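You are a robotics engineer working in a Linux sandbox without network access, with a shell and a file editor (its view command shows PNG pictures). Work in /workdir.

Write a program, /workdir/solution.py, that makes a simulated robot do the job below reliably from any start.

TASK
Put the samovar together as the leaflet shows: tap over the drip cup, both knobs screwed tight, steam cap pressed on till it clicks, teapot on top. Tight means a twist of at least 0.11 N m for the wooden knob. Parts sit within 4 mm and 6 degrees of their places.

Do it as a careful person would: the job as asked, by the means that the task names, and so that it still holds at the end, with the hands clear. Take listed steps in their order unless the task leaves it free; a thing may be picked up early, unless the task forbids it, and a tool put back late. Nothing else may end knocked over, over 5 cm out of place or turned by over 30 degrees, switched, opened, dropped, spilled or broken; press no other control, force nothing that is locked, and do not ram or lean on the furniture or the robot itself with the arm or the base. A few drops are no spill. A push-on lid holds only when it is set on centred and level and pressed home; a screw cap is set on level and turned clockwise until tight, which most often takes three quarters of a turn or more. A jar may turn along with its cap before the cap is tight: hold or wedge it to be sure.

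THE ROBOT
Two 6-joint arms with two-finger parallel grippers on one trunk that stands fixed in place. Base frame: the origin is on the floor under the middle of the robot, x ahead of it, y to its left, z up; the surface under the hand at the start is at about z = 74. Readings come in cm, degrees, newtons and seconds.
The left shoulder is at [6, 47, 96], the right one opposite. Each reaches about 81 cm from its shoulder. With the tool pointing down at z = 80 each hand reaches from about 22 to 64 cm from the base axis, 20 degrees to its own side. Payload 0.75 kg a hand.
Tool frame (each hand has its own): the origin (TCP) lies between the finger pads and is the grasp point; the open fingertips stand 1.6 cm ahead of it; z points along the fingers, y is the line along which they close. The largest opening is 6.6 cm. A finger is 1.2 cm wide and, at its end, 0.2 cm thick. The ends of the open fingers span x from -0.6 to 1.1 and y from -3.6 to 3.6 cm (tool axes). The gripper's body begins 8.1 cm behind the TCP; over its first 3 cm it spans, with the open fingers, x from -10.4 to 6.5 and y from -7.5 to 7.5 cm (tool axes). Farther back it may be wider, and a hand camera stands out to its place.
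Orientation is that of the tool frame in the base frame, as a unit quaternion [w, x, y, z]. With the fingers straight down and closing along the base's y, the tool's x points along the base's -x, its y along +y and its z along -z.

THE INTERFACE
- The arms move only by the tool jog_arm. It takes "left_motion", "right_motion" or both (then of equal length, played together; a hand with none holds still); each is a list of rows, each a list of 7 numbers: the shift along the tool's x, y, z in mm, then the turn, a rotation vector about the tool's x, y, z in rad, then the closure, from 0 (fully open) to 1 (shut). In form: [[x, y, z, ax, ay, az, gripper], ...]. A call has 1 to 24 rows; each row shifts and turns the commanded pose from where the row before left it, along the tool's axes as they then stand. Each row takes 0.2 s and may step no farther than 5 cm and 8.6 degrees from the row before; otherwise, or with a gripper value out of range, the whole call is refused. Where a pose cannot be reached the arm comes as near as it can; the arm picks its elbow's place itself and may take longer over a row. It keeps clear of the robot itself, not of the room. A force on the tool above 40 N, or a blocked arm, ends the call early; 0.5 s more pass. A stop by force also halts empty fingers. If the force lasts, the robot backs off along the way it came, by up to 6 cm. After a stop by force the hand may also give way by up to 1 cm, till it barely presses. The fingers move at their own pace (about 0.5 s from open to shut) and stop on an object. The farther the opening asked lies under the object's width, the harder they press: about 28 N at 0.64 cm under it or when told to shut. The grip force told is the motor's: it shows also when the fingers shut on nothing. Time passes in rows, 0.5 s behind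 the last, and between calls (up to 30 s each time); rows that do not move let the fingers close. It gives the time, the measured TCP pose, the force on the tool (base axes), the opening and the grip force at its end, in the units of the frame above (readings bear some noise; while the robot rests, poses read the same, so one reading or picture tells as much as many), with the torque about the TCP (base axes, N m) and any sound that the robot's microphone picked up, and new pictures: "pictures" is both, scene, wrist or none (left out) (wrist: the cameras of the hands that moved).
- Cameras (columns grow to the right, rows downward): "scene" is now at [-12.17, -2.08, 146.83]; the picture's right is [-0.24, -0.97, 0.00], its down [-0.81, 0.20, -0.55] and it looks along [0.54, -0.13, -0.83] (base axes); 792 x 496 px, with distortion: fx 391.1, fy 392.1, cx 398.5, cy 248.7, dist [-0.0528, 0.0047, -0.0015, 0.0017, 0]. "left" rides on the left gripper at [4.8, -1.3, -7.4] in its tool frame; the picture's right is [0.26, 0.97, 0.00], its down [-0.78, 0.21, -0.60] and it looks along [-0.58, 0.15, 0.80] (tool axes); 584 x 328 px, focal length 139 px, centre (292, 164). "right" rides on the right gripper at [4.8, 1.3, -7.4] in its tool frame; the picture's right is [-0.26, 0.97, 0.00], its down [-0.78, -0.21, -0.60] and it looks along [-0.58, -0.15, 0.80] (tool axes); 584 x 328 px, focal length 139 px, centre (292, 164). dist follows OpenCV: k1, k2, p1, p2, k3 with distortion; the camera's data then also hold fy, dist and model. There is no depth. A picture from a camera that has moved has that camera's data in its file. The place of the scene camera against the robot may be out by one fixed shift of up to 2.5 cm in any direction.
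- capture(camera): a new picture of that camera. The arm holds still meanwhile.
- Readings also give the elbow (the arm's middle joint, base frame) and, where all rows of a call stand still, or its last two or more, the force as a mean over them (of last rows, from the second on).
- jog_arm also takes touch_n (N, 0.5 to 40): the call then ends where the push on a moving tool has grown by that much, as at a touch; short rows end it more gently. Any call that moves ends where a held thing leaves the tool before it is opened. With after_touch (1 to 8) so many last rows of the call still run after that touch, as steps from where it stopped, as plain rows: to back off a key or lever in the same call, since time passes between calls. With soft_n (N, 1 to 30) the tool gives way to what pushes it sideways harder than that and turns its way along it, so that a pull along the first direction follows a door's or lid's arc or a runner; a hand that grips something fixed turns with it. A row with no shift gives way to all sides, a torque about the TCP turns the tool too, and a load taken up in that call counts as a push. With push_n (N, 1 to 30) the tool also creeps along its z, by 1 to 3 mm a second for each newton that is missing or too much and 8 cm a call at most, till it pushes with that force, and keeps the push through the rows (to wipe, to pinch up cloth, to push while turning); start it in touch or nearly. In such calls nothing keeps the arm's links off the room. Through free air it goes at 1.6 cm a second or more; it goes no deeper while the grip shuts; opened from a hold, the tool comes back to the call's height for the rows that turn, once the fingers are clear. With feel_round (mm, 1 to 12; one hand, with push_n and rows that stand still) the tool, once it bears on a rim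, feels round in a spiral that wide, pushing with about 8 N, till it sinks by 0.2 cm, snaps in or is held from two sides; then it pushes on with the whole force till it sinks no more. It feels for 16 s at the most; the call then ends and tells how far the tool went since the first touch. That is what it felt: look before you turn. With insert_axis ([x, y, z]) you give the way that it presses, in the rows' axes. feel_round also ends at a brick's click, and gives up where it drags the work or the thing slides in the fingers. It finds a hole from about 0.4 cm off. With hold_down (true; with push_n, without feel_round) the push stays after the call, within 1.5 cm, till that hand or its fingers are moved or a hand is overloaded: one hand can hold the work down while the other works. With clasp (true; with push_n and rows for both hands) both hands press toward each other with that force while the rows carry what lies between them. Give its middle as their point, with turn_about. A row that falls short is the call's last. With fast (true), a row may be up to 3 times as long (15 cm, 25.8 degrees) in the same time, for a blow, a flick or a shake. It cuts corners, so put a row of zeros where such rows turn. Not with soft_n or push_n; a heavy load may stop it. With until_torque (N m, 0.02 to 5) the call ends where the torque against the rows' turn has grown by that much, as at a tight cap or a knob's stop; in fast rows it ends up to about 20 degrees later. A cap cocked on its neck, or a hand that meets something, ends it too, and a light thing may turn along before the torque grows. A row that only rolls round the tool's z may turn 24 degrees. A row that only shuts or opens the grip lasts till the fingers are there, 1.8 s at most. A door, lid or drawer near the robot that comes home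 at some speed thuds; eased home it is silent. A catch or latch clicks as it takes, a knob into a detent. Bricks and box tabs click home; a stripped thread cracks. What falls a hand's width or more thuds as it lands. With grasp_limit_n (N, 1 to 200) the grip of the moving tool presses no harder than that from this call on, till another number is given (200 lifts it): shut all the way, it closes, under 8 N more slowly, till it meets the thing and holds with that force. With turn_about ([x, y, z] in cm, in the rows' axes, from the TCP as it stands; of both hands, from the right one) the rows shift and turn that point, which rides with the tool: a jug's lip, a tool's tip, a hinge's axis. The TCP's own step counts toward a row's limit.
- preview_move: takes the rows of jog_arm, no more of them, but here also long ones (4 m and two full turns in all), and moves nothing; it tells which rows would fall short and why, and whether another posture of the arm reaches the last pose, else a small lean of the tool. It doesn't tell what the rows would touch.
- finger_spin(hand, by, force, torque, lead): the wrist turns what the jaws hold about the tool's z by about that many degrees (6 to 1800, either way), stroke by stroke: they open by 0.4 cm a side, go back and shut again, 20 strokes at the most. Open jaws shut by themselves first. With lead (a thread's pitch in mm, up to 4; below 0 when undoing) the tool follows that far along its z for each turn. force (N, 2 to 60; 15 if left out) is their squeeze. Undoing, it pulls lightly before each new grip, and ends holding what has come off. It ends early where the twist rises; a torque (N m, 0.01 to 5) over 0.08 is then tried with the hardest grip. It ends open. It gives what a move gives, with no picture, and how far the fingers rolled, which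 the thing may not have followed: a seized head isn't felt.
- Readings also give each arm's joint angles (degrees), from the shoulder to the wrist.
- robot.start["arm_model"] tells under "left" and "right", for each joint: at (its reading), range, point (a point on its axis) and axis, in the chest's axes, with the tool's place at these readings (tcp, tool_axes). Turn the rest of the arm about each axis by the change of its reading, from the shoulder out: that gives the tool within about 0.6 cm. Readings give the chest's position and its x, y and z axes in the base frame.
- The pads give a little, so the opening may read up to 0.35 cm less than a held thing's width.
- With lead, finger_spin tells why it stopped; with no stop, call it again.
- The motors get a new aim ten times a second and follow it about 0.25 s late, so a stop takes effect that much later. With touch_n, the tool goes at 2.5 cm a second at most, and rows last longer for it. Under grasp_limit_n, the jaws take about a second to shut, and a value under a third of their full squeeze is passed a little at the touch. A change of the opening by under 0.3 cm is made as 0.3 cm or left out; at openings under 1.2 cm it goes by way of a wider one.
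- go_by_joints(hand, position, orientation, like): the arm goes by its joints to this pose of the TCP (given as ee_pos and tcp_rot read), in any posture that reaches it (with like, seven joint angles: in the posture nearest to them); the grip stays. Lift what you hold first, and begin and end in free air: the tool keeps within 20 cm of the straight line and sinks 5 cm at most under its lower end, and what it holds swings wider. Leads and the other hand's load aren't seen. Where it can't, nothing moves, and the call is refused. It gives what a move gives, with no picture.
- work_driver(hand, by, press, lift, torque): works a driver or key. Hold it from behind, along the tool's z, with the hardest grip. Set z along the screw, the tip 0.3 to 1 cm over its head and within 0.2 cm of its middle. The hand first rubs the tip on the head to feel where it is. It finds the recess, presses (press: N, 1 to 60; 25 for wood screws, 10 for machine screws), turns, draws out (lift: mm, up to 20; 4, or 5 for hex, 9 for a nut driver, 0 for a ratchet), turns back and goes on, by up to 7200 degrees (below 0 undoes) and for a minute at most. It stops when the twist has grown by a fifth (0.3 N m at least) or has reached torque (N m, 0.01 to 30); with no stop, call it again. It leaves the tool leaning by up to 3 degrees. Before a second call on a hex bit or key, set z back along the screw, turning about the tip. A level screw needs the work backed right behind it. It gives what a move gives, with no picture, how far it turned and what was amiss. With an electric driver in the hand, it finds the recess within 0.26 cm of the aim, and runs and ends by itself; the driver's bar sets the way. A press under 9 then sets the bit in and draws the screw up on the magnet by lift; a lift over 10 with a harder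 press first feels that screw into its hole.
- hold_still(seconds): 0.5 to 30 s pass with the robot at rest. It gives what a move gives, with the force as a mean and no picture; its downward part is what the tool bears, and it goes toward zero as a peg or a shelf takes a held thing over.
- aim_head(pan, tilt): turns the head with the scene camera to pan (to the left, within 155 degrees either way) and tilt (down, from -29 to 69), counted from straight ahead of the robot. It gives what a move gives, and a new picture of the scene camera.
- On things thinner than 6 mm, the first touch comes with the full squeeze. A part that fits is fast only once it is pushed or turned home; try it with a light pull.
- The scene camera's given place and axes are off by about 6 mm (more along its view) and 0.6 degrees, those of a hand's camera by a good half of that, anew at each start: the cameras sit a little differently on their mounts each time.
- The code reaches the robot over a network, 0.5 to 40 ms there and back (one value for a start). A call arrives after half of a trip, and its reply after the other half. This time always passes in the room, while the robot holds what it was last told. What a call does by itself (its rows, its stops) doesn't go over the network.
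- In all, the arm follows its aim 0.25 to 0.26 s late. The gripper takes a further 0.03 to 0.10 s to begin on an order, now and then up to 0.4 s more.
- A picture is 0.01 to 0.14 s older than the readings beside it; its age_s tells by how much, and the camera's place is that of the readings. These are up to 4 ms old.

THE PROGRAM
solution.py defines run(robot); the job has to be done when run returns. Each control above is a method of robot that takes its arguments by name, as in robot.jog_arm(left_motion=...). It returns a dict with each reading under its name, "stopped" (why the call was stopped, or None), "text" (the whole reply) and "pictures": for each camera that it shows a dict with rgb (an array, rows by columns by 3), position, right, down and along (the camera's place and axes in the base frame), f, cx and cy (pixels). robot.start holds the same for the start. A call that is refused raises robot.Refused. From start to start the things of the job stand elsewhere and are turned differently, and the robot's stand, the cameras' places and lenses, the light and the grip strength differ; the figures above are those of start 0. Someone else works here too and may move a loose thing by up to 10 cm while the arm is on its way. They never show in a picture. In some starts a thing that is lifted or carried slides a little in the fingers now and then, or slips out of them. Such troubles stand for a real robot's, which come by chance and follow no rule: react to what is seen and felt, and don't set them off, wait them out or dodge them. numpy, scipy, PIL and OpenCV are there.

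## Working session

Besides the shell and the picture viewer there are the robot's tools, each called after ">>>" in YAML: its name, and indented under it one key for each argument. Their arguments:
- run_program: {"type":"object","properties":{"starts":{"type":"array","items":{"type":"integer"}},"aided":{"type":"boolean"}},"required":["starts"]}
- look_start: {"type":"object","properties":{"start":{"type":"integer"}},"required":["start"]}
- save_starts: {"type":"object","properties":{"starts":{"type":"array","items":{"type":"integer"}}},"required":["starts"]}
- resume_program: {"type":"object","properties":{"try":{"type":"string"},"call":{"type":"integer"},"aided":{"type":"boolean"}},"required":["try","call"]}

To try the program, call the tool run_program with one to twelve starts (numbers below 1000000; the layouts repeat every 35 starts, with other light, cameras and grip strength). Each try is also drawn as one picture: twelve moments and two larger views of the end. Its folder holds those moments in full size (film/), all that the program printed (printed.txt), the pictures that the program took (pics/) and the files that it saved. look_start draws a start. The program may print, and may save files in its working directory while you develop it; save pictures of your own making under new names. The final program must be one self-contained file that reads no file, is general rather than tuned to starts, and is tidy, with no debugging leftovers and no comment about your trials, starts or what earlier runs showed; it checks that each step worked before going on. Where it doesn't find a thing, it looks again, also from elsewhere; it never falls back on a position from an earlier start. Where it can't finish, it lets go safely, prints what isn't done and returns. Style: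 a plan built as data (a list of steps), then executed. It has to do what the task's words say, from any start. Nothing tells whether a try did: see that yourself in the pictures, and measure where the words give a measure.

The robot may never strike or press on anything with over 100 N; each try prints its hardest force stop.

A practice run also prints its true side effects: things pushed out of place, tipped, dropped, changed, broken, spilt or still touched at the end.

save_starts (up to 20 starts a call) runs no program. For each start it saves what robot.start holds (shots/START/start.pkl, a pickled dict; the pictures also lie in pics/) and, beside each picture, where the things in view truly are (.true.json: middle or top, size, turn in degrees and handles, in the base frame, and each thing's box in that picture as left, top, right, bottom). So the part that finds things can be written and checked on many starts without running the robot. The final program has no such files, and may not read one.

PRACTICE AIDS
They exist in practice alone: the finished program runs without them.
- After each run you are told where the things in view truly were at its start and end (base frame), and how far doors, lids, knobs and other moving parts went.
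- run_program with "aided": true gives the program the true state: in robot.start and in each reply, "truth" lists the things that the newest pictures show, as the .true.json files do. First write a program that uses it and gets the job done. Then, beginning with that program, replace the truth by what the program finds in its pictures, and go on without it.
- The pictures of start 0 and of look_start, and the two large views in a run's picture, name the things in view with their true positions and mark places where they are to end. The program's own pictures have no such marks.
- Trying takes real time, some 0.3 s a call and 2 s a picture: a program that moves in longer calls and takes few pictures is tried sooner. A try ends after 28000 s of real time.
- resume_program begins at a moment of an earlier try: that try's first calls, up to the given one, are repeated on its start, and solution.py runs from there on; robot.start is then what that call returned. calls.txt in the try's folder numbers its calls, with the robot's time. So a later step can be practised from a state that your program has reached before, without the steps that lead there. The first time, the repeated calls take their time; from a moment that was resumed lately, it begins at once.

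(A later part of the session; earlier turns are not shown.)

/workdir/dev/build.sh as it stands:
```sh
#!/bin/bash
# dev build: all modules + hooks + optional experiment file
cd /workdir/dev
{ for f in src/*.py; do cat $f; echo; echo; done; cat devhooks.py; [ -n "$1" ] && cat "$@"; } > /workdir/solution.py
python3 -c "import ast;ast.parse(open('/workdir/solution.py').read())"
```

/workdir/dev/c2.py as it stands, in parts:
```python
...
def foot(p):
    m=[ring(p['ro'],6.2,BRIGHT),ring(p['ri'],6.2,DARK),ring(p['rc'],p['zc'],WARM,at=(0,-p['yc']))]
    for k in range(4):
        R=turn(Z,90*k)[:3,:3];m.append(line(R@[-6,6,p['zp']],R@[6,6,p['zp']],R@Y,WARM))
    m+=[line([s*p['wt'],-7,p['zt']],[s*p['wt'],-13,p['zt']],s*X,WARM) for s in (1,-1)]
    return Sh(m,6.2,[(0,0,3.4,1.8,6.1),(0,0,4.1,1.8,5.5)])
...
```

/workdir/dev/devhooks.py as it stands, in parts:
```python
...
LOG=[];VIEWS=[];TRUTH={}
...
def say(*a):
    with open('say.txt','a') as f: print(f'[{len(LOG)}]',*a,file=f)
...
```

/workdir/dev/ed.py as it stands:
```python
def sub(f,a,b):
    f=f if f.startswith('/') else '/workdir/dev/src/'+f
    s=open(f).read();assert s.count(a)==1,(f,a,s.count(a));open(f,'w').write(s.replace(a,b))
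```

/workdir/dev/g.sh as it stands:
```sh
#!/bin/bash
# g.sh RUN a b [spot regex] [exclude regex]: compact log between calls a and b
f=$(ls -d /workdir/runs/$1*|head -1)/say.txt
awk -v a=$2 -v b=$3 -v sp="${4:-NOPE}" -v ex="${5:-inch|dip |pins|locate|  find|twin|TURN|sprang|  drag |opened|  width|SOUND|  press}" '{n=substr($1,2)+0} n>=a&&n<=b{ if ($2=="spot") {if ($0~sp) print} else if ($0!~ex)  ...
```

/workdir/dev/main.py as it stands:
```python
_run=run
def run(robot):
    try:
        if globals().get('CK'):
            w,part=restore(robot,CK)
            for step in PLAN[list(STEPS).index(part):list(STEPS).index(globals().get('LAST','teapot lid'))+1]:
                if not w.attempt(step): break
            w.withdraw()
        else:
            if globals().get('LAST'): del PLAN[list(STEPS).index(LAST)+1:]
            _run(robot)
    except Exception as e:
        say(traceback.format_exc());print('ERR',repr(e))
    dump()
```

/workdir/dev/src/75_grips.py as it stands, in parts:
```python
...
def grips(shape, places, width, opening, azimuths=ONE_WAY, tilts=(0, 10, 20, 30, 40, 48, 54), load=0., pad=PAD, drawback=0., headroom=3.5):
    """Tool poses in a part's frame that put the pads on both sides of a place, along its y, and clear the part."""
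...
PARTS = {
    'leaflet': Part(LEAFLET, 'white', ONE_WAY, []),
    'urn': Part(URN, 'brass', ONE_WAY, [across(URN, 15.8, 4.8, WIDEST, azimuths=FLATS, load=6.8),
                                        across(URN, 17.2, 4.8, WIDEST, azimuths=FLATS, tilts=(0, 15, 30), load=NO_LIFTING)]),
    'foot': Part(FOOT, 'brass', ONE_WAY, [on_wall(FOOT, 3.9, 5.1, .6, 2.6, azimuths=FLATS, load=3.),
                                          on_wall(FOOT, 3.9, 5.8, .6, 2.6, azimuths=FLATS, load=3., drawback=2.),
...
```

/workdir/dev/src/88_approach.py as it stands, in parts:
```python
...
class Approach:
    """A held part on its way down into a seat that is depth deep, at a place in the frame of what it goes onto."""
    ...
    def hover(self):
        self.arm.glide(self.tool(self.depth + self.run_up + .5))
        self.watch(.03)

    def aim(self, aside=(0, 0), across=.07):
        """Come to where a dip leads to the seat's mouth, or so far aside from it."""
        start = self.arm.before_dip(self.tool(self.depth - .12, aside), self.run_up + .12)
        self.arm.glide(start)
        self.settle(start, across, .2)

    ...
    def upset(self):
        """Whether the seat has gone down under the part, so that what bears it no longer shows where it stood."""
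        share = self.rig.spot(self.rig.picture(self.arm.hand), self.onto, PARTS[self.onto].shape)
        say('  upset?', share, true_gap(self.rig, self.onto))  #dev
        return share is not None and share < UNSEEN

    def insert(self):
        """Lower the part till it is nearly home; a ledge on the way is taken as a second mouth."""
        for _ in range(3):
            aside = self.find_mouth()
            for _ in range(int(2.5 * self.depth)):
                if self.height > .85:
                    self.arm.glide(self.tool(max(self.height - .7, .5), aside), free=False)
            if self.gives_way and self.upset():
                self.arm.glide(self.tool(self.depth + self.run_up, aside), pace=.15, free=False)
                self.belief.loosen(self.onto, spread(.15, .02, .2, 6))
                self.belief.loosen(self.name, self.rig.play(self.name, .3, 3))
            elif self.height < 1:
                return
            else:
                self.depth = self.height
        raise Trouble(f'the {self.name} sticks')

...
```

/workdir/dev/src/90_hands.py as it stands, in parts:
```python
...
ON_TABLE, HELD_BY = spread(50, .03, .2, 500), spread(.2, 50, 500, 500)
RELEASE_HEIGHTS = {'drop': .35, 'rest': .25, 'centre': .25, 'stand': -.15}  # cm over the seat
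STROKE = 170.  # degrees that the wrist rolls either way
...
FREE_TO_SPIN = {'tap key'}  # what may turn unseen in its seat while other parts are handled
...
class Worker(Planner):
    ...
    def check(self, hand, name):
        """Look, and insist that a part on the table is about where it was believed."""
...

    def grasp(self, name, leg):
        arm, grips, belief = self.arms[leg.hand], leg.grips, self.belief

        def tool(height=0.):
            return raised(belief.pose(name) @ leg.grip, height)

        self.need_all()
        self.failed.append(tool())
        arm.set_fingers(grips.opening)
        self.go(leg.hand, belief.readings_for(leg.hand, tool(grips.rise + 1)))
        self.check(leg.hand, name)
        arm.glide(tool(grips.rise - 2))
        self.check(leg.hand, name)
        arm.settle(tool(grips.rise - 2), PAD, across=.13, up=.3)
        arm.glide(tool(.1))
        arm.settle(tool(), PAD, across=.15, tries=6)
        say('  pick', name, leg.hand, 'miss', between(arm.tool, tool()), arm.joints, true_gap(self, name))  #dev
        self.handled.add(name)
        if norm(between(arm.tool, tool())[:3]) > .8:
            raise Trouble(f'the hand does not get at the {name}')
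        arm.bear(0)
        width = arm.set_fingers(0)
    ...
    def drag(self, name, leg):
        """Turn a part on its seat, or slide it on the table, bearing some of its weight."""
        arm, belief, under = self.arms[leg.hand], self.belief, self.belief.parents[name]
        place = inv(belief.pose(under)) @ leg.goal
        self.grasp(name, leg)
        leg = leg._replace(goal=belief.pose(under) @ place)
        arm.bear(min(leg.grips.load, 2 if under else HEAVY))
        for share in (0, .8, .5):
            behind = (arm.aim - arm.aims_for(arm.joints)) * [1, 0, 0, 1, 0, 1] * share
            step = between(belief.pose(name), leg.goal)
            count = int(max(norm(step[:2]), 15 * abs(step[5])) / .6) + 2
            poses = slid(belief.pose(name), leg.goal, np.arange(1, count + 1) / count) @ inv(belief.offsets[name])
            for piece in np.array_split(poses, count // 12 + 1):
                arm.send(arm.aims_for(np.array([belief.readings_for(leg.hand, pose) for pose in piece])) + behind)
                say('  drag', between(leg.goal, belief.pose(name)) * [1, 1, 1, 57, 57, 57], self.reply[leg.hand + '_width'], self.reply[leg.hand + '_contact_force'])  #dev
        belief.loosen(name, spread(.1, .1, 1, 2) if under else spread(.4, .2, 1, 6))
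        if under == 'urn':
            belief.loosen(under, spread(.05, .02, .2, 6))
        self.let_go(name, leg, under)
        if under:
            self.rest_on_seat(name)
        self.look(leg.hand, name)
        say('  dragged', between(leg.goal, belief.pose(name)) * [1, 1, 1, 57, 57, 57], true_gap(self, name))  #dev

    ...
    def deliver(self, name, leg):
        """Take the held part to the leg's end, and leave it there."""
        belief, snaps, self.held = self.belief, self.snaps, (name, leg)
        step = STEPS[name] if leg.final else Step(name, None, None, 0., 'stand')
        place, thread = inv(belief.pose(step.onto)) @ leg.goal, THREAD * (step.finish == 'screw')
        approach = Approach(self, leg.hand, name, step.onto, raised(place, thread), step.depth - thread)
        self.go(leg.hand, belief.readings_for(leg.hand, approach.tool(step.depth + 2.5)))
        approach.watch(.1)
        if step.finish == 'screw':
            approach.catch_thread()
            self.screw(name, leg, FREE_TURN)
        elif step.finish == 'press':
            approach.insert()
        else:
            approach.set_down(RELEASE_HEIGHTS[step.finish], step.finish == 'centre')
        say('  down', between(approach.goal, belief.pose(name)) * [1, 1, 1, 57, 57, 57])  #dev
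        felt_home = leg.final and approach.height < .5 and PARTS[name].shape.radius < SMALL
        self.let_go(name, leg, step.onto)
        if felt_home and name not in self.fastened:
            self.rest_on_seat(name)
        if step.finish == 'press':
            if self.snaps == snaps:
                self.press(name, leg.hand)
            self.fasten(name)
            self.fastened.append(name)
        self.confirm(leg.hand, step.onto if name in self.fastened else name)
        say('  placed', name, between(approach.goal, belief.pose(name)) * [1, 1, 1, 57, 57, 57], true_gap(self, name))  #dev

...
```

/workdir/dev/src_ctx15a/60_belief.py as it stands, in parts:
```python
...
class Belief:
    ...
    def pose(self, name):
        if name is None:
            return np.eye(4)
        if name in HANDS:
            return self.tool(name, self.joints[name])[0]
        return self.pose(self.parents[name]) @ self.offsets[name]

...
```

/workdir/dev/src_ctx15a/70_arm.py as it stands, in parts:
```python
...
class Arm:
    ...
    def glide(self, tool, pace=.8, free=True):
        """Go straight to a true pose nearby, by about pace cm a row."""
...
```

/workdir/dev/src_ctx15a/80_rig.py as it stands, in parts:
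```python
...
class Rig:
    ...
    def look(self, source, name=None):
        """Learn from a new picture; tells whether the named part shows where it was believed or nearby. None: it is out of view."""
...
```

>>> resume_program:
  try: "043_start223"
  call: 295
  aided: true

```text
start 223: the program ran to its end; ended at 598 s after 47 calls; force stops 0; side effects: none; picture: runs/044_start223/film.png
truly, at the start (base frame, cm): samovar foot middle [53.1, 1.0, 77.1], turned -90.0 degrees; ash pan middle [36.6, -17.9, 75.0], turned -28.0 degrees; iron grate middle [45.3, -18.9, 75.4], turned -88.0 degrees; samovar urn middle [68.6, 28.2, 82.9], turned 158.0 degrees; ring lid middle [61.9, -17.9, 75.7], turned -43.0 degrees; samovar crown middle [65.0, -46.8, 76.2], turned 157.0 degrees; small teapot middle [49.8, -40.3, 77.9], turned -76.0 degrees; small teapot lid middle [38.2, -29.7, 75.6], turned -97.0 degrees; tap key middle [49.0, 43.9, 77.1], turned 40.0 degrees; wooden knob middle [43.3, 13.8, 75.2], turned -56.0 degrees; wooden knob middle [36.4, 6.6, 75.2], turned -133.0 degrees; steam cap middle [33.1, -10.2, 75.0], turned -51.0 degrees; key block middle [40.0, 36.0, 75.1], turned -90.0 degrees
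truly, at the end (base frame, cm): samovar foot middle [33.7, 4.2, 77.1], turned -107.0 degrees; samovar urn middle [35.8, 3.6, 88.3], turned -108.0 degrees; ring lid middle [61.9, -17.9, 75.7], turned -43.0 degrees; samovar crown middle [65.0, -46.8, 76.2], turned 157.0 degrees; small teapot middle [49.8, -40.3, 77.9], turned -76.0 degrees; small teapot lid middle [38.2, -29.7, 75.6], turned -97.0 degrees; tap key middle [27.7, 6.2, 86.7], turned -106.0 degrees; wooden knob middle [48.0, 24.4, 75.8], turned -134.0 degrees; wooden knob middle [56.4, -30.1, 75.8], turned 128.0 degrees; steam cap middle [33.1, -10.2, 75.0], turned -51.0 degrees; key block middle [40.0, 36.0, 75.1], turned -90.0 degrees
```

>>> resume_program:
  try: "043_start226"
  call: 748
  aided: true

```text
start 226: the program ran to its end; ended at 1274 s after 83 calls; force stops 0; side effects: none; picture: runs/045_start226/film.png
truly, at the start (base frame, cm): samovar foot middle [44.7, 4.9, 77.1], turned -91.0 degrees; ash pan middle [29.8, -11.9, 75.0], turned 64.0 degrees; iron grate middle [33.0, -23.6, 75.4], turned -79.0 degrees; samovar urn middle [54.6, 34.2, 82.9], turned -122.0 degrees; ring lid middle [51.1, -11.7, 75.7], turned -96.0 degrees; samovar crown middle [58.1, -36.7, 76.2], turned 130.0 degrees; small teapot middle [37.4, -41.2, 77.9], turned -22.0 degrees; small teapot lid middle [45.4, -26.5, 75.6], turned -139.0 degrees; tap key middle [31.8, 18.4, 77.1], turned 83.0 degrees; wooden knob middle [27.0, 12.7, 75.2], turned 16.0 degrees; wooden knob middle [25.3, -3.3, 75.2], turned -80.0 degrees; steam cap middle [38.3, -11.0, 75.0], turned -104.0 degrees; key block middle [30.0, 41.0, 75.1], turned -90.0 degrees
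truly, at the end (base frame, cm): samovar foot middle [30.6, 3.7, 77.1], turned -91.0 degrees; samovar urn middle [32.8, 3.8, 88.3], turned -91.0 degrees; ring lid middle [36.6, 3.7, 93.5], turned -88.0 degrees; samovar crown middle [58.1, -36.7, 76.2], turned 130.0 degrees; small teapot middle [37.4, -41.2, 77.9], turned -22.0 degrees; small teapot lid middle [45.4, -26.5, 75.6], turned -139.0 degrees; tap key middle [24.3, 3.9, 86.7], turned 90.0 degrees; wooden knob middle [36.4, 9.9, 94.6], turned -112.0 degrees; wooden knob middle [36.8, -2.5, 94.6], turned -79.0 degrees; steam cap middle [30.8, 3.6, 93.9], turned 142.0 degrees; key block middle [30.0, 41.0, 75.1], turned -90.0 degrees
```

>>> resume_program:
  try: "043_start228"
  call: 685
  aided: true

```text
start 228: the program ran to its end; ended at 1284 s after 143 calls; force stops 0; side effects: none; picture: runs/046_start228/film.png
truly, at the start (base frame, cm): samovar foot middle [43.6, -3.2, 77.1], turned -86.0 degrees; ash pan middle [37.1, -16.1, 75.0], turned -86.0 degrees; iron grate middle [33.7, -25.3, 75.4], turned -96.0 degrees; samovar urn middle [58.6, 23.1, 82.9], turned -76.0 degrees; ring lid middle [52.9, -23.7, 75.7], turned 58.0 degrees; samovar crown middle [57.1, -49.2, 76.2], turned 19.0 degrees; small teapot middle [36.5, -45.6, 77.9], turned -137.0 degrees; small teapot lid middle [24.7, -26.3, 75.6], turned 157.0 degrees; tap key middle [21.6, 12.3, 77.1], turned -61.0 degrees; wooden knob middle [38.7, 33.4, 75.2], turned 100.0 degrees; wooden knob middle [27.3, -14.7, 75.2], turned 94.0 degrees; steam cap middle [31.6, -32.9, 75.0], turned -116.0 degrees; key block middle [30.0, 31.0, 75.1], turned -90.0 degrees; leaflet middle [79.5, -31.2, 87.3], turned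 -92.0 degrees
truly, at the end (base frame, cm): samovar foot middle [31.6, -0.1, 77.1], turned -86.0 degrees; samovar urn middle [33.8, 0.0, 88.3], turned -86.0 degrees; ring lid middle [37.4, 0.4, 93.5], turned -86.0 degrees; samovar crown middle [57.1, -49.2, 76.2], turned 19.0 degrees; small teapot middle [36.5, -45.6, 77.9], turned -137.0 degrees; small teapot lid middle [24.7, -26.3, 75.6], turned 157.0 degrees; tap key middle [25.4, -0.6, 86.7], turned -85.0 degrees; wooden knob middle [37.0, 6.6, 94.6], turned -111.0 degrees; wooden knob middle [37.9, -5.8, 94.6], turned -124.0 degrees; steam cap middle [31.7, 0.0, 93.9], turned 53.0 degrees; key block middle [30.0, 31.0, 75.1], turned -90.0 degrees
```

>>> resume_program:
  try: "043_start230"
  call: 196
  aided: true

```text
start 230: the program ran to its end; ended at 548 s after 83 calls; force stops 0; side effects: none; picture: runs/047_start230/film.png
truly, at the start (base frame, cm): samovar foot middle [54.3, -2.2, 77.1], turned -93.0 degrees; ash pan middle [35.9, -23.6, 75.0], turned -116.0 degrees; iron grate middle [45.4, -22.6, 75.4], turned -76.0 degrees; samovar urn middle [65.9, 24.4, 82.9], turned -180.0 degrees; ring lid middle [59.7, -21.7, 75.7], turned -93.0 degrees; samovar crown middle [58.5, -48.7, 76.2], turned 92.0 degrees; small teapot middle [45.8, -42.1, 77.9], turned 105.0 degrees; small teapot lid middle [36.0, -9.0, 75.6], turned -177.0 degrees; tap key middle [54.4, 44.3, 77.1], turned -131.0 degrees; wooden knob middle [41.1, -15.2, 75.2], turned -10.0 degrees; wooden knob middle [35.7, 13.8, 75.2], turned 40.0 degrees; steam cap middle [41.6, 12.5, 75.0], turned -104.0 degrees; key block middle [40.0, 36.0, 75.1], turned -90.0 degrees
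truly, at the end (base frame, cm): samovar foot middle [32.1, 1.0, 77.1], turned -91.0 degrees; ash pan middle [38.0, 0.9, 77.2], turned 20.0 degrees; iron grate middle [45.4, -22.6, 75.4], turned -76.0 degrees; samovar urn middle [44.1, 22.1, 82.9], turned -122.0 degrees; ring lid middle [59.7, -21.7, 75.7], turned -93.0 degrees; samovar crown middle [58.5, -48.7, 76.2], turned 92.0 degrees; small teapot middle [45.8, -42.1, 77.9], turned 105.0 degrees; small teapot lid middle [56.0, -36.8, 75.6], turned -123.0 degrees; tap key middle [54.4, 44.3, 77.1], turned -131.0 degrees; wooden knob middle [41.0, -52.8, 75.8], turned -79.0 degrees; wooden knob middle [46.3, 46.7, 75.8], turned 70.0 degrees; steam cap middle [55.0, 35.4, 75.0], turned -164.0 degrees; key block middle [40.0, 36.0, 75.1], turned -90.0 degrees
```

```bash
cd /workdir/dev; W=200 ./g.sh 044_start223 295 400 "tap key|spot urn" "inch|pins|locate|  find|twin|TURN|sprang|SOUND|  press|turn "; echo; W=200 ./g.sh 045_start226 790 900 "tap key" "inch|dip |pins|locate|  find|twin|TURN|sprang|SOUND|  press|turn |aside|doubt"; 
```

```text
[295] resumed 295 tap key 0.03386827221837052
[295] STEP tap key t 529.1
[295] LEG tap key left cost 1.8 True [49. 44. 74.] -> [27. 6. 83.] yaw 72 lean 0 tilt 0
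[300] spot tap key ok d19 sh0.73 n77/77 sur1.0 [-0.15 0.01 0.04] [-0.3 -0.1 -4.5] tf [0.49 0.27 -0.09] yaw 179 tilt 0
[302] spot tap key ok d16 sh0.65 n80/82 sur0.9 [-0.05 -0.05 0.11] [-0.2 -0.2 -2.8] tf [0.44 0.34 -0.17] yaw 180 tilt 0
[305] pick tap key left miss [-0.02 0.04 -0.03 0. 0.01 -0.] [-4.82 29.89 101.1 1.88 47.37 -46.75] T c [49.0, 43.9, 77.1] tilt 0 yaw 40.0 be [-0.41 -0.31 0.06]
[307] width 0.49
[310] spot tap key ok d13 sh0.48 n49/48 sur0.0 [-0.02 -0.01 0.01] [-0. -0.3 -0.] tf [0.39 0.28 -0.04] yaw -179 tilt 0
[310] in hand [0.07 0. 0.02 -0. 0.14 0.01] T c [48.7, 43.9, 80.0] tilt 0 yaw 42.0 be [-0.38 -0.29 0.03]
[310] safe way True
[313] spot urn ok d26 sh0.46 n194/196 sur0.6 [-0.12 -0.08 0.09] [-0.3 0.3 0.3] tf [0.55 0.35 -0.07] yaw -1 tilt 0
[313] spot tap key BAD d13 sh0.30 n48/49 sur0.2 [-0.05 -0.04 -0.05] [-0.4 0.2 -0.1] tf [0.48 0.33 -0.3] yaw 180 tilt 1
[313] spot tap key BAD d14 sh0.32 n45/49 sur0.2 [-0.08 -0.24 -0.02] [-1.5 0.6 -0.1] tf [0.52 0.53 -0.34] yaw 180 tilt 1
[315] spot urn ok d25 sh0.46 n134/139 sur0.2 [-0.02 0.02 0.02] [0. 0. 0.5] tf [0.45 0.24 -0.01] yaw -1 tilt 0
[315] spot tap key BAD d13 sh0.26 n43/49 sur0.4 [-0.07 -0.13 0.02] [-1.3 0.5 -0.2] tf [0.47 0.46 -0.35] yaw -179 tilt 1
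[315] spot tap key BAD d13 sh0.27 n44/49 sur0.4 [-0.09 -0.18 -0.02] [-2.1 0.8 -0.2] tf [0.49 0.51 -0.31] yaw -179 tilt 1
[319] settled [0.12 -0.21 3.6 -1.29 -0.49 -0.05] T c [27.7, 6.0, 89.7] tilt 1 yaw -108.0 be [-0.38 -0.43 0.55]
[320] dip 0.2 0.28 F -0.04
[321] dip 0.4 0.47 F 0.51
[322] dip 0.6 0.53 F 0.58
[323] dip 0.8 0.78 F 0.73
[324] dip 1.0 0.93 F 1.92
[325] dip 1.2 1.21 F 1.01
[326] dip 1.4 1.58 F -0.16
[327] dip 1.6 1.66 F 0.8
[328] dip 1.8 1.97 F -0.08
[328] poke [0. 0.] True [-0.09 0.13 1.63 0.59 0.5 -0.09] T c [27.6, 6.2, 87.7] tilt 2 yaw -108.0 be [-0.49 -0.29 0.58]
[328] sunk 0.72
[330] spot urn ok d22 sh0.62 n34/37 sur0.4 [0.09 -0.05 0.02] [-0.1 -0. 0.5] tf [0.33 0.41 -0.01] yaw -1 tilt 0
[330] upset? 0.6156015804236143 T c [35.7, 3.6, 88.3] tilt 0 yaw -108.0 be [-0.41 -0.37 -0.]
[331] dip 0.2 0.10 F 2.75
[332] dip 0.4 0.11 F 3.31
[333] dip 0.6 0.44 F 3.4
[333] down [-0.31 0.07 0.33 0.64 0.35 -0.32]
[335] opened [-0.06 -0.07 -0. -0.12 0.05 0.03]
[337] spot urn ok d26 sh0.45 n154/151 sur1.3 [0. -0.16 0.05] [-0.8 0.2 -0.4] tf [0.52 0.51 -0.05] yaw -0 tilt 0
[337] spot tap key BAD d19 sh0.42 n70/71 sur1.2 [0.23 -0.03 -0.02] [-0.4 -0.4 0.7] tf [0.34 0.42 0.04] yaw -179 tilt 0
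[337] placed tap key [-0.11 0.02 0.01 0.14 0.04 -0.12] T c [27.7, 6.2, 86.7] tilt 0 yaw -106.0 be [-0.57 -0.39 -0.02]
[337] yaw doubt tap key 1.3376947617128672
[337] misfit tap key [0.02 -0.11 0.01 0.19 0.13 178.95] T c [27.7, 6.2, 86.7] tilt 0 yaw -106.0 be [-0.57 -0.39 -0.02]
[337] aside 0.06438948342529277

[802] spot tap key BAD d26 sh0.22 n63/63 sur0.2 [0.03 0.04 -0.02] [-0. 0. -0.1] tf [-0.15 0.12 0.06] yaw -31 tilt 0
[802] placed steam cap [-0. 0. -0. -0.09 0.04 29.84] T c [30.8, 3.5, 93.9] tilt 0 yaw 142.0 be [0.27 0.06 -0.11]
[802] misfit urn [-0.04 0.02 0. -0.02 -0.34 1.13] T c [32.7, 3.8, 88.3] tilt 0 yaw -90.0 be [0.23 -0.06 -0.04]
[802] misfit ring lid [0.03 0.15 0. 0.14 0.11 1.77] T c [36.6, 3.8, 93.5] tilt 0 yaw -88.0 be [0.27 -0.05 -0.04]
[802] misfit tap key [0.08 -0.06 0.01 -0.43 0.3 -178.48] T c [24.3, 3.8, 86.7] tilt 0 yaw 60.0 be [0.12 -0.16 -0.04]
[802] SLIDE tap key left cost 1.6 True [24.42 3.64 83.51] yaw 91 -> [24.42 3.64 83.51] yaw 90 tilt 0
[811] spot tap key BAD d19 sh0.18 n72/71 sur0.9 [-0.12 -0.01 0.04] [-0. -0. -0.] tf [-0.04 0.12 -0.02] yaw -30 tilt 0
[811] spot tap key BAD d19 sh0.46 n64/71 sur2.0 [-0.23 0.28 -0.33] [1.1 -0.2 -14.2] tf [0.06 -0.16 0.34] yaw -16 tilt 0
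[813] spot tap key BAD d16 sh0.16 n71/71 sur0.3 [-0.05 0.02 0.] [0. -0. -0.6] tf [-0.12 0.09 0.01] yaw -30 tilt 0
[813] spot tap key BAD d16 sh0.51 n62/71 sur4.0 [-0.29 0.36 0.12] [1.8 2.5 -20.4] tf [0.11 -0.25 -0.11] yaw -10 tilt 0
[816] pick tap key left miss [-0.02 0.05 -0.04 0.01 -0. -0.] [-66.65 27.43 83.63 -0.93 69.28 22.76] T c [24.3, 3.8, 86.7] tilt 0 yaw 60.0 be [0.17 -0.11 -0.01]
[818] width 0.48
[820] drag [-0.02 0.05 -0.05 -0.14 -0.09 0.46] 0.48 [0.1, -3.8, 3.5]
[821] drag [-0.02 0.06 -0.05 -0.12 -0.08 0.11] 0.48 [0.4, -0.7, 2.7]
[822] drag [-0.02 0.06 -0.05 -0.13 -0.07 0.06] 0.48 [-0.6, -0.7, 2.0]
[824] opened [0.01 0.07 -0.08 -0.12 0.19 0.04]
[826] spot tap key ok d18 sh0.54 n72/70 sur0.7 [0.07 -0.21 0.02] [0.3 0.1 0.6] tf [-0.28 0.07 -0.02] yaw -0 tilt 0
[826] dragged [0.1 0.17 0.01 0.14 0.33 0.26] T c [24.3, 3.9, 86.7] tilt 0 yaw 90.0 be [0.27 -0.04 0.01]
[826] misfit tap key [0.2 0.03 0. -0.46 -0.14 -177.79] T c [24.3, 3.9, 86.7] tilt 0 yaw 90.0 be [0.27 -0.04 0.01]
[826] misfit urn [-0.01 0.08 0.02 -0.18 -0.27 -0.4] T c [32.8, 3.8, 88.3] tilt 0 yaw -91.0 be [0.18 -0.02 -0.02]
[826] misfit ring lid [0.02 0.14 0. 0.2 0.17 1.71] T c [36.6, 3.7, 93.5] tilt 0 yaw -88.0 be [0.34 0.02 -0.02]
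[826] misfit tap key [0.15 0.03 0. -0.37 -0.13 -177.94] T c [24.3, 3.9, 86.7] tilt 0 yaw 90.0 be [0.26 -0.03 0.01]
```

```bash
cd /workdir/dev; W=190 ./g.sh 046_start228 735 900 "NOPE" "inch|dip |pins|locate|  find|twin|TURN|sprang|SOUND|  press|turn |aside|doubt"; echo;  W=190 ./g.sh 047_start230 196 250 "NOPE" "inch|dip |pins|locate|  find|twin|TURN|sprang|SOUND|  press|turn |aside|doubt"
```

```text
[738] placed steam cap [0. -0. 0. -0.3 -0.1 104.46] T c [31.5, 0.2, 93.9] tilt 0 yaw 49.0 be [0.16 0.01 -0.08]
[738] misfit urn [0.09 0.03 0.01 0.18 -0.09 -2.17] T c [33.7, 0.1, 88.3] tilt 0 yaw -88.0 be [0.06 -0.02 -0.02]
[738] misfit ring lid [0.07 -0.08 0.01 0.05 0.12 -2.35] T c [37.3, 0.2, 93.5] tilt 0 yaw -90.0 be [0.15 -0.04 -0.01]
[738] SLIDE ring lid left cost 1.0 True [37.46 0.16 91.79] yaw -91 -> [37.46 0.16 91.79] yaw -88 tilt 10
[752] pick ring lid left miss [0.01 -0.04 -0.14 -0. -0. -0.] [-55.26 36.72 56.14 -2.12 77.89 -12.94] T c [37.3, 0.2, 93.5] tilt 0 yaw -90.0 be [0.14 -0. -0.02]
[754] width 5.81
[756] drag [-0.01 0.18 -0.01 0.22 0.3 -0.51] 5.81 [0.5, -0.5, -0.4]
[757] drag [-0.03 0.23 0.01 0.28 0.4 -0.02] 5.81 [-1.1, 0.5, -1.9]
[758] drag [-0.04 0.23 0.01 0.28 0.4 0.03] 5.81 [-0.6, 2.0, -2.1]
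[760] opened [-0.05 0.16 0.15 0.67 0.29 -0.03]
[762] dragged [-0. 0.27 -0.01 0.04 0.16 -0.04] T c [37.3, 0.4, 93.5] tilt 0 yaw -87.0 be [0.15 0.06 -0.03]
[762] misfit ring lid [-0.17 -0.07 -0. -0.11 0.29 -0.01] T c [37.3, 0.4, 93.5] tilt 0 yaw -87.0 be [0.15 0.06 -0.03]
[762] misfit tap key [0.03 -0.03 0.01 0.19 -0.21 178.56] T c [25.3, -0.3, 86.7] tilt 0 yaw -93.0 be [-0.03 0.01 -0.05]
[762] SLIDE tap key left cost 1.8 True [25.27 -0.29 83.5] yaw 92 -> [25.27 -0.29 83.5] yaw 93 tilt 0
[770] pick tap key left miss [-0.02 -0.03 -0.01 -0. -0. -0.] [-67.13 35.82 69.3 -1.85 75.06 20.65] T c [25.3, -0.3, 86.7] tilt 0 yaw -93.0 be [0.46 -0.44 -0.24]
[772] width 0.5
[774] drag [0.3 0.03 -0.3 0.98 -1.98 0.01] 0.5 [3.4, -4.8, 2.2]
[775] drag [0.29 0.05 -0.31 0.89 -2. 0.28] 0.5 [3.8, -5.5, 2.3]
[776] drag [0.28 0.05 -0.31 0.89 -2. 0.28] 0.5 [1.9, -2.0, 2.4]
[778] opened [-0.15 0.06 -0.01 0.22 0.3 -0.08]
[780] dragged [0.09 0.39 0. -0.03 -0.05 0.8] T c [25.3, 0.0, 86.7] tilt 0 yaw -87.0 be [0.14 -0.03 -0.01]
[780] misfit tap key [0.05 0.03 -0. -0.16 0.35 -175.49] T c [25.3, 0.0, 86.7] tilt 0 yaw -87.0 be [0.14 -0.03 -0.01]
[780] misfit urn [0.19 0.12 0.01 0.04 -0.37 -3.34] T c [33.8, 0.1, 88.3] tilt 0 yaw -89.0 be [0.06 -0.04 -0.01]
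[780] SLIDE urn left cost 1.1 True [37.64 0.14 79.38] yaw -89 -> [37.64 0.14 79.38] yaw -86 tilt 15
[792] pick urn left miss [0.05 0.06 0.06 0. 0. -0.] [-52.56 32.27 60.19 -9.58 73.46 18.88] T c [33.8, 0.1, 88.3] tilt 0 yaw -89.0 be [0.05 -0.02 -0.01]
[794] width 4.82
[796] drag [-0.12 0.37 0.02 0.6 0.38 -0.35] 4.82 [-1.4, 3.8, -1.8]
[797] drag [-0.2 0.41 0.04 1.21 0.75 0.18] 4.82 [-3.8, 4.7, -5.6]
[798] drag [-0.16 0.37 0.05 1.62 0.96 -0.06] 4.82 [-3.1, 4.8, -6.3]
[800] opened [-0.1 0.1 0.19 0.52 0.07 0.48]
[802] dragged [-0.07 0.1 0.01 0.14 0.11 0.82] T c [33.8, 0.0, 88.3] tilt 0 yaw -86.0 be [-0.02 -0.03 -0.01]
[802] misfit urn [0.07 0.04 0.01 -0.08 -0.2 0.82] T c [33.8, 0.0, 88.3] tilt 0 yaw -86.0 be [-0.02 -0.03 -0.01]
[802] misfit ring lid [-0.15 -0.06 -0. 0.11 0.4 -0.66] T c [37.4, 0.4, 93.5] tilt 0 yaw -85.0 be [0.12 0.03 -0.02]
[802] misfit tap key [0.02 0.02 -0. -0.07 0.18 -176.22] T c [25.4, -0.7, 86.7] tilt 0 yaw -83.0 be [-0.02 -0.07 0.02]
[802] SLIDE tap key right cost 2.0 True [25.37 -0.77 83.57] yaw 98 -> [25.37 -0.77 83.57] yaw 95 tilt 0
[813] pick tap key right miss [-0.06 0.03 -0.07 0. -0. 0.] [67.59 34.39 71.76 -0.46 74.54 -31.97] T c [25.4, -0.7, 86.7] tilt 0 yaw -83.0 be [0.1 0.04 0.02]
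[815] width 0.5
[817] drag [0.03 0.09 0. -0.22 0.33 0.31] 0.5 [0.8, 2.1, -1.0]
[818] drag [0.03 0.1 0. -0.18 0.37 0.04] 0.5 [0.5, 0.7, -0.7]
[819] drag [0.03 0.1 0. -0.18 0.37 0.04] 0.5 [2.2, 3.2, 0.3]
[821] opened [0. 0.05 0.05 -0.02 0.19 -0.29]
[823] dragged [0.05 0.07 0.02 -0.58 0.66 0.35] T c [25.4, -0.6, 86.7] tilt 0 yaw -85.0 be [0.07 -0.07 0.04]
[823] misfit tap key [-0.25 0.05 0.01 -0.8 0.92 178.24] T c [25.4, -0.6, 86.7] tilt 0 yaw -85.0 be [0.07 -0.07 0.04]
[823] misfit urn [0.05 0.1 0.02 -0.15 -0.22 1.44] T c [33.8, 0.0, 88.3] tilt 0 yaw -86.0 be [0.03 -0. -0.01]
[823] misfit ring lid [-0.13 -0.06 -0. 0.24 0.37 -0.33] T c [37.4, 0.4, 93.5] tilt 0 yaw -86.0 be [0.18 0.04 -0.01]
[823] misfit tap key [-0.18 0.05 0.01 -0.58 0.72 178.35] T c [25.4, -0.6, 86.7] tilt 0 yaw -85.0 be [0.06 -0.09 0.04]

[196] resumed 196 ash pan 0.15445574941840806
[196] STEP foot t 403.0
[196] SLIDE foot right cost 6.2 False [64.91 0.84 74.] yaw -92 -> [59.72 0.67 74.] yaw -92 tilt 30
[203] pick foot right miss [-0.04 0.08 -0.01 0. -0. -0.] [48.47 56.11 59.51 -3.88 35.76 6.11] T c [58.8, 1.4, 77.1] tilt 0 yaw -92.0 be [0.23 -0.34 -0.]
[205] width 5.4
[207] drag [1.9 -2.06 -0.59 -0.48 0.13 -2.21] 5.15 [7.4, 2.9, 0.2]
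[208] drag [1.69 -1.99 -0.62 -0.54 0.39 -2.27] 5.15 [5.7, -2.3, 2.0]
[209] drag [1.17 -1.53 -0.7 -0.22 0.65 -2.27] 5.15 [4.1, -2.8, 0.5]
[211] opened [0.02 -0.01 -0.32 -0.2 0.82 -0.02]
[213] dragged [1.58 -0.19 -0.02 0.1 0.1 1.75] T c [55.0, 0.7, 77.1] tilt 0 yaw -90.0 be [0.41 -0.21 -0.01]
[213] SLIDE foot right cost 2.2 True [61.31 0.49 73.99] yaw -91 -> [39. 0. 73.99] yaw -91 tilt 40
[226] pick foot right miss [-0.01 -0.01 0.11 -0. 0. -0.] [42.58 68.7 33.44 -24.7 45.04 38.31] T c [55.0, 0.7, 77.1] tilt 0 yaw -91.0 be [0.41 -0.11 -0.02]
[228] width 1.27
[230] drag [18.76 -1.21 0.13 1.31 -0.16 -3.05] 1.27 [9.1, 4.7, -2.0]
[231] drag [13.78 -1.88 0.29 1.43 -0.28 -3.93] 1.3 [7.1, 0.6, 0.4]
[232] drag [8.69 -1.56 0.95 1.13 -1.33 -3.27] 0.62 [7.3, -1.1, 2.3]
[233] drag [3.79 -1.43 1.07 0.73 -1.74 -2.58] 0.55 [8.2, -1.2, 4.7]
[234] drag [-0.15 0.55 1.12 0.99 -1.75 -0.01] 0.55 [5.8, 1.4, -1.7]
[235] drag [-0.35 0.7 1.15 1.26 -1.88 0.32] 0.55 [1.6, 1.6, -2.2]
[237] opened [-0.23 0.28 0.72 1.75 -2.07 -0.07]
[239] dragged [-0.57 0.8 0. 0.05 -0.1 0.19] T c [32.1, 1.0, 77.1] tilt 0 yaw -91.0 be [0.43 -0.09 -0.01]
[239] STEP ash pan t 481.3
[239] LEG ash pan right cost 1.7 True [36. -24. 74.] -> [38. 1. 76.] yaw 135 lean 0 tilt 8
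[247] pick ash pan right miss [0.02 0.04 0.01 0. 0. 0.] [40.9 29.79 110.21 -9.24 45.19 120.69] T c [35.9, -23.6, 75.0] tilt 0 yaw -116.0 be [0.33 -0.15 -0.05]
[249] width 1.05
```

```bash
cd /workdir/dev; cat > e_.py <<'E'
from ed import sub
sub('90_hands.py',"{'drop': .35,","{'drop': .75,")
sub('90_hands.py',"felt_home = leg.final and approach.height < .5 and PARTS","felt_home = leg.final and (approach.height < .5 or approach.gives_way) and PARTS")
sub('88_approach.py',"self.arm.glide(self.tool(max(self.height - .7, .5), aside), free=False)","self.arm.glide(self.tool(max(self.height - .7, .7 if self.gives_way else .5), aside), free=False)")
sub('90_hands.py',"""    def grasp(self, name, leg):
""","""    def grasp(self, name, leg, landmark=None):
        \"\"\"Take hold of a part, going by the looks of a landmark if one is given.\"\"\"
""")
sub('90_hands.py',"""        self.check(leg.hand, name)
        arm.glide(tool(grips.rise - 2))
        self.check(leg.hand, name)
""","""        self.check(leg.hand, landmark or name)
        arm.glide(tool(grips.rise - 2))
        self.check(leg.hand, landmark or name)
""")
sub('90_hands.py',"""        place = inv(belief.pose(under)) @ leg.goal
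        self.grasp(name, leg)
""","""        place, landmark = inv(belief.pose(under)) @ leg.goal, under if name in FREE_TO_SPIN else name
        self.grasp(name, leg, landmark)
""")
sub('90_hands.py',"""        self.look(leg.hand, name)
        say('  dragged'""","""        self.look(leg.hand, landmark)
        say('  dragged'""")
E
python3 e_.py; ./ck2.sh "043_start223:295:tap key" "043_start228:316:tap key" "043_start234:301:tap key" "043_start226:289:tap key"; cat >> last.py <<'E'
_fm=Approach.find_mouth;_n=[0]
def _bad(self):
    _n[0]+=1
    if _n[0]>1: return _fm(self)
    a=np.array({3:(0,.75),8:(.75,0),4:(-.7,0),6:(0,-.7)}[{295:3,316:8,301:4,289:6}[sum(l is None for l in LOG)]])
    self.hover();self.aim(a);return a
Approach.find_mouth=_bad
E
./build.sh main.py last.py
```

```text
(no output)
```

>>> resume_program:
  try: "043_start223"
  call: 295
  aided: true

```text
start 223: the program ran to its end; ended at 611 s after 59 calls; force stops 0; side effects: none; picture: runs/048_start223/film.png
truly, at the start (base frame, cm): samovar foot middle [53.1, 1.0, 77.1], turned -90.0 degrees; ash pan middle [36.6, -17.9, 75.0], turned -28.0 degrees; iron grate middle [45.3, -18.9, 75.4], turned -88.0 degrees; samovar urn middle [68.6, 28.2, 82.9], turned 158.0 degrees; ring lid middle [61.9, -17.9, 75.7], turned -43.0 degrees; samovar crown middle [65.0, -46.8, 76.2], turned 157.0 degrees; small teapot middle [49.8, -40.3, 77.9], turned -76.0 degrees; small teapot lid middle [38.2, -29.7, 75.6], turned -97.0 degrees; tap key middle [49.0, 43.9, 77.1], turned 40.0 degrees; wooden knob middle [43.3, 13.8, 75.2], turned -56.0 degrees; wooden knob middle [36.4, 6.6, 75.2], turned -133.0 degrees; steam cap middle [33.1, -10.2, 75.0], turned -51.0 degrees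; key block middle [40.0, 36.0, 75.1], turned -90.0 degrees
truly, at the end (base frame, cm): samovar foot middle [33.7, 4.2, 77.1], turned -107.0 degrees; samovar urn middle [35.7, 3.6, 88.3], turned -108.0 degrees; ring lid middle [61.9, -17.9, 75.7], turned -43.0 degrees; samovar crown middle [65.0, -46.8, 76.2], turned 157.0 degrees; small teapot middle [49.8, -40.3, 77.9], turned -76.0 degrees; small teapot lid middle [38.2, -29.7, 75.6], turned -97.0 degrees; tap key middle [27.6, 6.2, 86.7], turned -109.0 degrees; wooden knob middle [48.0, 24.4, 75.8], turned -134.0 degrees; wooden knob middle [56.4, -30.1, 75.8], turned 128.0 degrees; steam cap middle [33.1, -10.2, 75.0], turned -51.0 degrees; key block middle [40.0, 36.0, 75.1], turned -90.0 degrees
```

>>> resume_program:
  try: "043_start228"
  call: 316
  aided: true

```text
start 228: the program ran to its end; ended at 630 s after 61 calls; force stops 0; side effects: none; picture: runs/049_start228/film.png
truly, at the start (base frame, cm): samovar foot middle [43.6, -3.2, 77.1], turned -86.0 degrees; ash pan middle [37.1, -16.1, 75.0], turned -86.0 degrees; iron grate middle [33.7, -25.3, 75.4], turned -96.0 degrees; samovar urn middle [58.6, 23.1, 82.9], turned -76.0 degrees; ring lid middle [52.9, -23.7, 75.7], turned 58.0 degrees; samovar crown middle [57.1, -49.2, 76.2], turned 19.0 degrees; small teapot middle [36.5, -45.6, 77.9], turned -137.0 degrees; small teapot lid middle [24.7, -26.3, 75.6], turned 157.0 degrees; tap key middle [21.6, 12.3, 77.1], turned -61.0 degrees; wooden knob middle [38.7, 33.4, 75.2], turned 100.0 degrees; wooden knob middle [27.3, -14.7, 75.2], turned 94.0 degrees; steam cap middle [31.6, -32.9, 75.0], turned -116.0 degrees; key block middle [30.0, 31.0, 75.1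], turned -90.0 degrees; leaflet middle [79.5, -31.2, 87.3], turned -92.0 degrees
truly, at the end (base frame, cm): samovar foot middle [31.6, -0.1, 77.1], turned -86.0 degrees; samovar urn middle [33.8, 0.0, 88.3], turned -86.0 degrees; ring lid middle [52.9, -23.7, 75.7], turned 58.0 degrees; samovar crown middle [57.1, -49.2, 76.2], turned 19.0 degrees; small teapot middle [36.5, -45.6, 77.9], turned -137.0 degrees; small teapot lid middle [24.7, -26.3, 75.6], turned 157.0 degrees; tap key middle [25.3, -0.6, 86.7], turned -85.0 degrees; wooden knob middle [40.2, 35.1, 75.8], turned 8.0 degrees; wooden knob middle [46.3, -54.7, 75.8], turned -105.0 degrees; steam cap middle [31.6, -32.9, 75.0], turned -116.0 degrees; key block middle [30.0, 31.0, 75.1], turned -90.0 degrees
```

>>> resume_program:
  try: "043_start234"
  call: 301
  aided: true

```text
start 234: the program ran to its end; ended at 630 s after 79 calls; force stops 0; side effects: none; picture: runs/050_start234/film.png
truly, at the start (base frame, cm): samovar foot middle [60.3, 19.0, 77.1], turned 63.0 degrees; ash pan middle [30.6, 26.0, 75.0], turned -165.0 degrees; iron grate middle [22.5, -11.5, 75.4], turned -88.0 degrees; samovar urn middle [56.7, 46.3, 82.9], turned 168.0 degrees; ring lid middle [47.1, -14.2, 75.7], turned 178.0 degrees; samovar crown middle [50.4, -35.6, 76.2], turned -145.0 degrees; small teapot middle [34.4, -36.2, 77.9], turned -70.0 degrees; small teapot lid middle [30.7, -12.3, 75.6], turned -8.0 degrees; tap key middle [27.0, 35.0, 77.1], turned 16.0 degrees; wooden knob middle [37.5, 15.2, 75.2], turned 84.0 degrees; wooden knob middle [21.7, 53.8, 75.2], turned 175.0 degrees; steam cap middle [33.2, 3.1, 75.0], turned -158.0 degrees; key block middle [25.0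, 46.0, 75.1], turned -90.0 degrees; leaflet middle [73.1, -17.6, 87.3], turned -96.0 degrees
truly, at the end (base frame, cm): samovar foot middle [33.0, 5.5, 77.1], turned 63.0 degrees; samovar urn middle [31.0, 6.5, 88.3], turned 62.0 degrees; ring lid middle [47.1, -14.2, 75.7], turned 178.0 degrees; samovar crown middle [50.4, -35.6, 76.2], turned -145.0 degrees; small teapot middle [34.4, -36.2, 77.9], turned -70.0 degrees; small teapot lid middle [30.7, -12.3, 75.6], turned -8.0 degrees; tap key middle [38.5, 2.6, 86.7], turned 63.0 degrees; wooden knob middle [38.8, 30.4, 75.8], turned -104.0 degrees; wooden knob middle [44.9, 54.4, 75.8], turned 61.0 degrees; steam cap middle [36.7, 54.6, 75.0], turned -178.0 degrees; key block middle [25.0, 46.0, 75.1], turned -90.0 degrees
```

```bash
cd /workdir/dev; for r in 048 049 050; do W=170 ./g.sh $r 295 600 "NOPE" "inch|dip |pins|locate|  find|twin|TURN|sprang|  press|turn |aside|doubt|width|safe|opened|in hand|pick"; echo; done
```

```text
[295] resumed 295 tap key 0.2535193125602208
[295] STEP tap key t 529.1
[295] LEG tap key left cost 1.8 True [49. 44. 74.] -> [27. 6. 83.] yaw 72 lean 0 tilt 0
[318] settled [0.08 0.47 3.45 -1.55 -0.65 -0.19] T c [27.7, 6.7, 90.1] tilt 2 yaw -108.0 be [-0.4 -0.45 0.01]
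[324] upset? 0.16788813655278215 T c [34.4, 4.4, 88.2] tilt 11 yaw -108.0 be [0.89 -1.16 0.1]
[330] settled [0.11 -0.21 3.53 -1.53 -0.62 -0.06] T c [27.7, 6.0, 90.1] tilt 2 yaw -108.0 be [-0.35 -0.4 0.1]
[340] poke [0. 0.] True [-0.08 0.05 1.75 0.26 0.41 -0.16] T c [27.6, 6.2, 88.4] tilt 0 yaw -108.0 be [-0.44 -0.33 0.02]
[340] sunk 0.60
[344] upset? 0.6944883761391817 T c [35.7, 3.6, 88.3] tilt 0 yaw -108.0 be [-0.36 -0.36 0.]
[345] down [-0.13 0.27 0.44 0.36 0.32 -1.38]
[349] placed tap key [-0.05 0.04 0.01 -0. 0.07 -1.26] T c [27.6, 6.2, 86.7] tilt 0 yaw -109.0 be [-0.46 -0.56 -0.02]
[349] misfit tap key [-0.02 -0.06 0.01 -0.04 0.11 177.81] T c [27.6, 6.2, 86.7] tilt 0 yaw -109.0 be [-0.46 -0.56 -0.02]

[316] resumed 316 tap key 0.09741472176538178
[316] STEP tap key t 550.6
[316] LEG tap key left cost 1.9 True [49. 38. 74.] -> [25. -1. 84.] yaw 93 lean 0 tilt 0
[342] settled [0.84 -0.19 3.45 -1.54 -0.54 0.11] T c [26.1, -0.7, 90.0] tilt 2 yaw -86.0 be [0.13 -0.01 0.16]
[348] upset? 0.5224787502360387 T c [33.6, -0.1, 88.3] tilt 1 yaw -86.0 be [0.23 0.04 0.03]
[357] settled [0.1 -0.2 3.65 -1.25 -0.51 0.16] T c [25.3, -0.8, 90.2] tilt 2 yaw -86.0 be [0.2 0.04 0.13]
[366] poke [0. 0.] True [0.01 0.05 1.86 0.51 0.01 0.28] T c [25.3, -0.6, 88.4] tilt 1 yaw -86.0 be [0.1 0.09 0.15]
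[366] sunk 0.56
[369] upset? 0.4636829556817694 T c [33.8, 0.0, 88.3] tilt 0 yaw -86.0 be [0.04 -0.07 0.03]
[369] down [-0.03 -0.07 0.7 -0.16 -0.17 0.12]
[373] placed tap key [0.07 -0.1 0.03 0.16 0.14 0.17] T c [25.3, -0.6, 86.7] tilt 0 yaw -85.0 be [0.18 -0.07 0.03]
[373] misfit tap key [0.1 0.06 0.03 -0.26 -0.2 -178.9] T c [25.3, -0.6, 86.7] tilt 0 yaw -85.0 be [0.18 -0.07 0.03]

[301] resumed 301 tap key 0.16970200566637014
[301] STEP tap key t 536.2
[301] LEG tap key left cost 2.1 True [27. 35. 74.] -> [38. 3. 84.] yaw 63 lean 0 tilt 0
[327] settled [-0.54 -0.24 3.57 -1.33 -0.55 -0.05] T c [38.0, 2.5, 90.3] tilt 2 yaw 63.0 be [-0.2 -0.08 -0.03]
[333] upset? 0.48794814552104604 T c [31.2, 6.3, 88.3] tilt 3 yaw 63.0 be [-0.39 0.14 -0.07]
[343] settled [0.19 -0.17 3.62 -0.8 -0.77 0.02] T c [38.8, 2.5, 90.1] tilt 1 yaw 64.0 be [-0.23 -0.02 0.13]
[353] poke [0. 0.] False [-0.05 -0.08 1.71 0.66 0.38 -0.13] T c [38.6, 2.5, 88.3] tilt 1 yaw 63.0 be [-0.27 0.08 0.02]
[353] sunk 0.60
[360] settled [0.14 -0.24 3.58 -1.06 -0.94 -0.16] T c [38.6, 2.5, 90.2] tilt 1 yaw 63.0 be [-0.18 -0.1 0.01]
[368] poke [0. 0.] True [0. -0.06 1.6 0.24 0.04 -0.12] T c [38.6, 2.6, 88.2] tilt 1 yaw 63.0 be [-0.32 -0.02 0.03]
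[368] sunk 0.72
[371] upset? 0.522910018320313 T c [31.0, 6.5, 88.3] tilt 0 yaw 62.0 be [-0.28 -0.08 -0.06]
[372] down [0. -0.01 0.51 0.2 0.05 -0.1]
[376] placed tap key [0. 0.03 0.03 -0.04 -0.18 0.] T c [38.5, 2.6, 86.7] tilt 0 yaw 63.0 be [-0.22 0.05 -0.02]
[376] misfit tap key [0.03 0.01 0.03 -0.17 -0.05 0.] T c [38.5, 2.6, 86.7] tilt 0 yaw 63.0 be [-0.22 0.05 -0.02]
```

```bash
cd /workdir/dev; echo > last.py; ./build.sh main.py last.py
```

```text
(no output)
```

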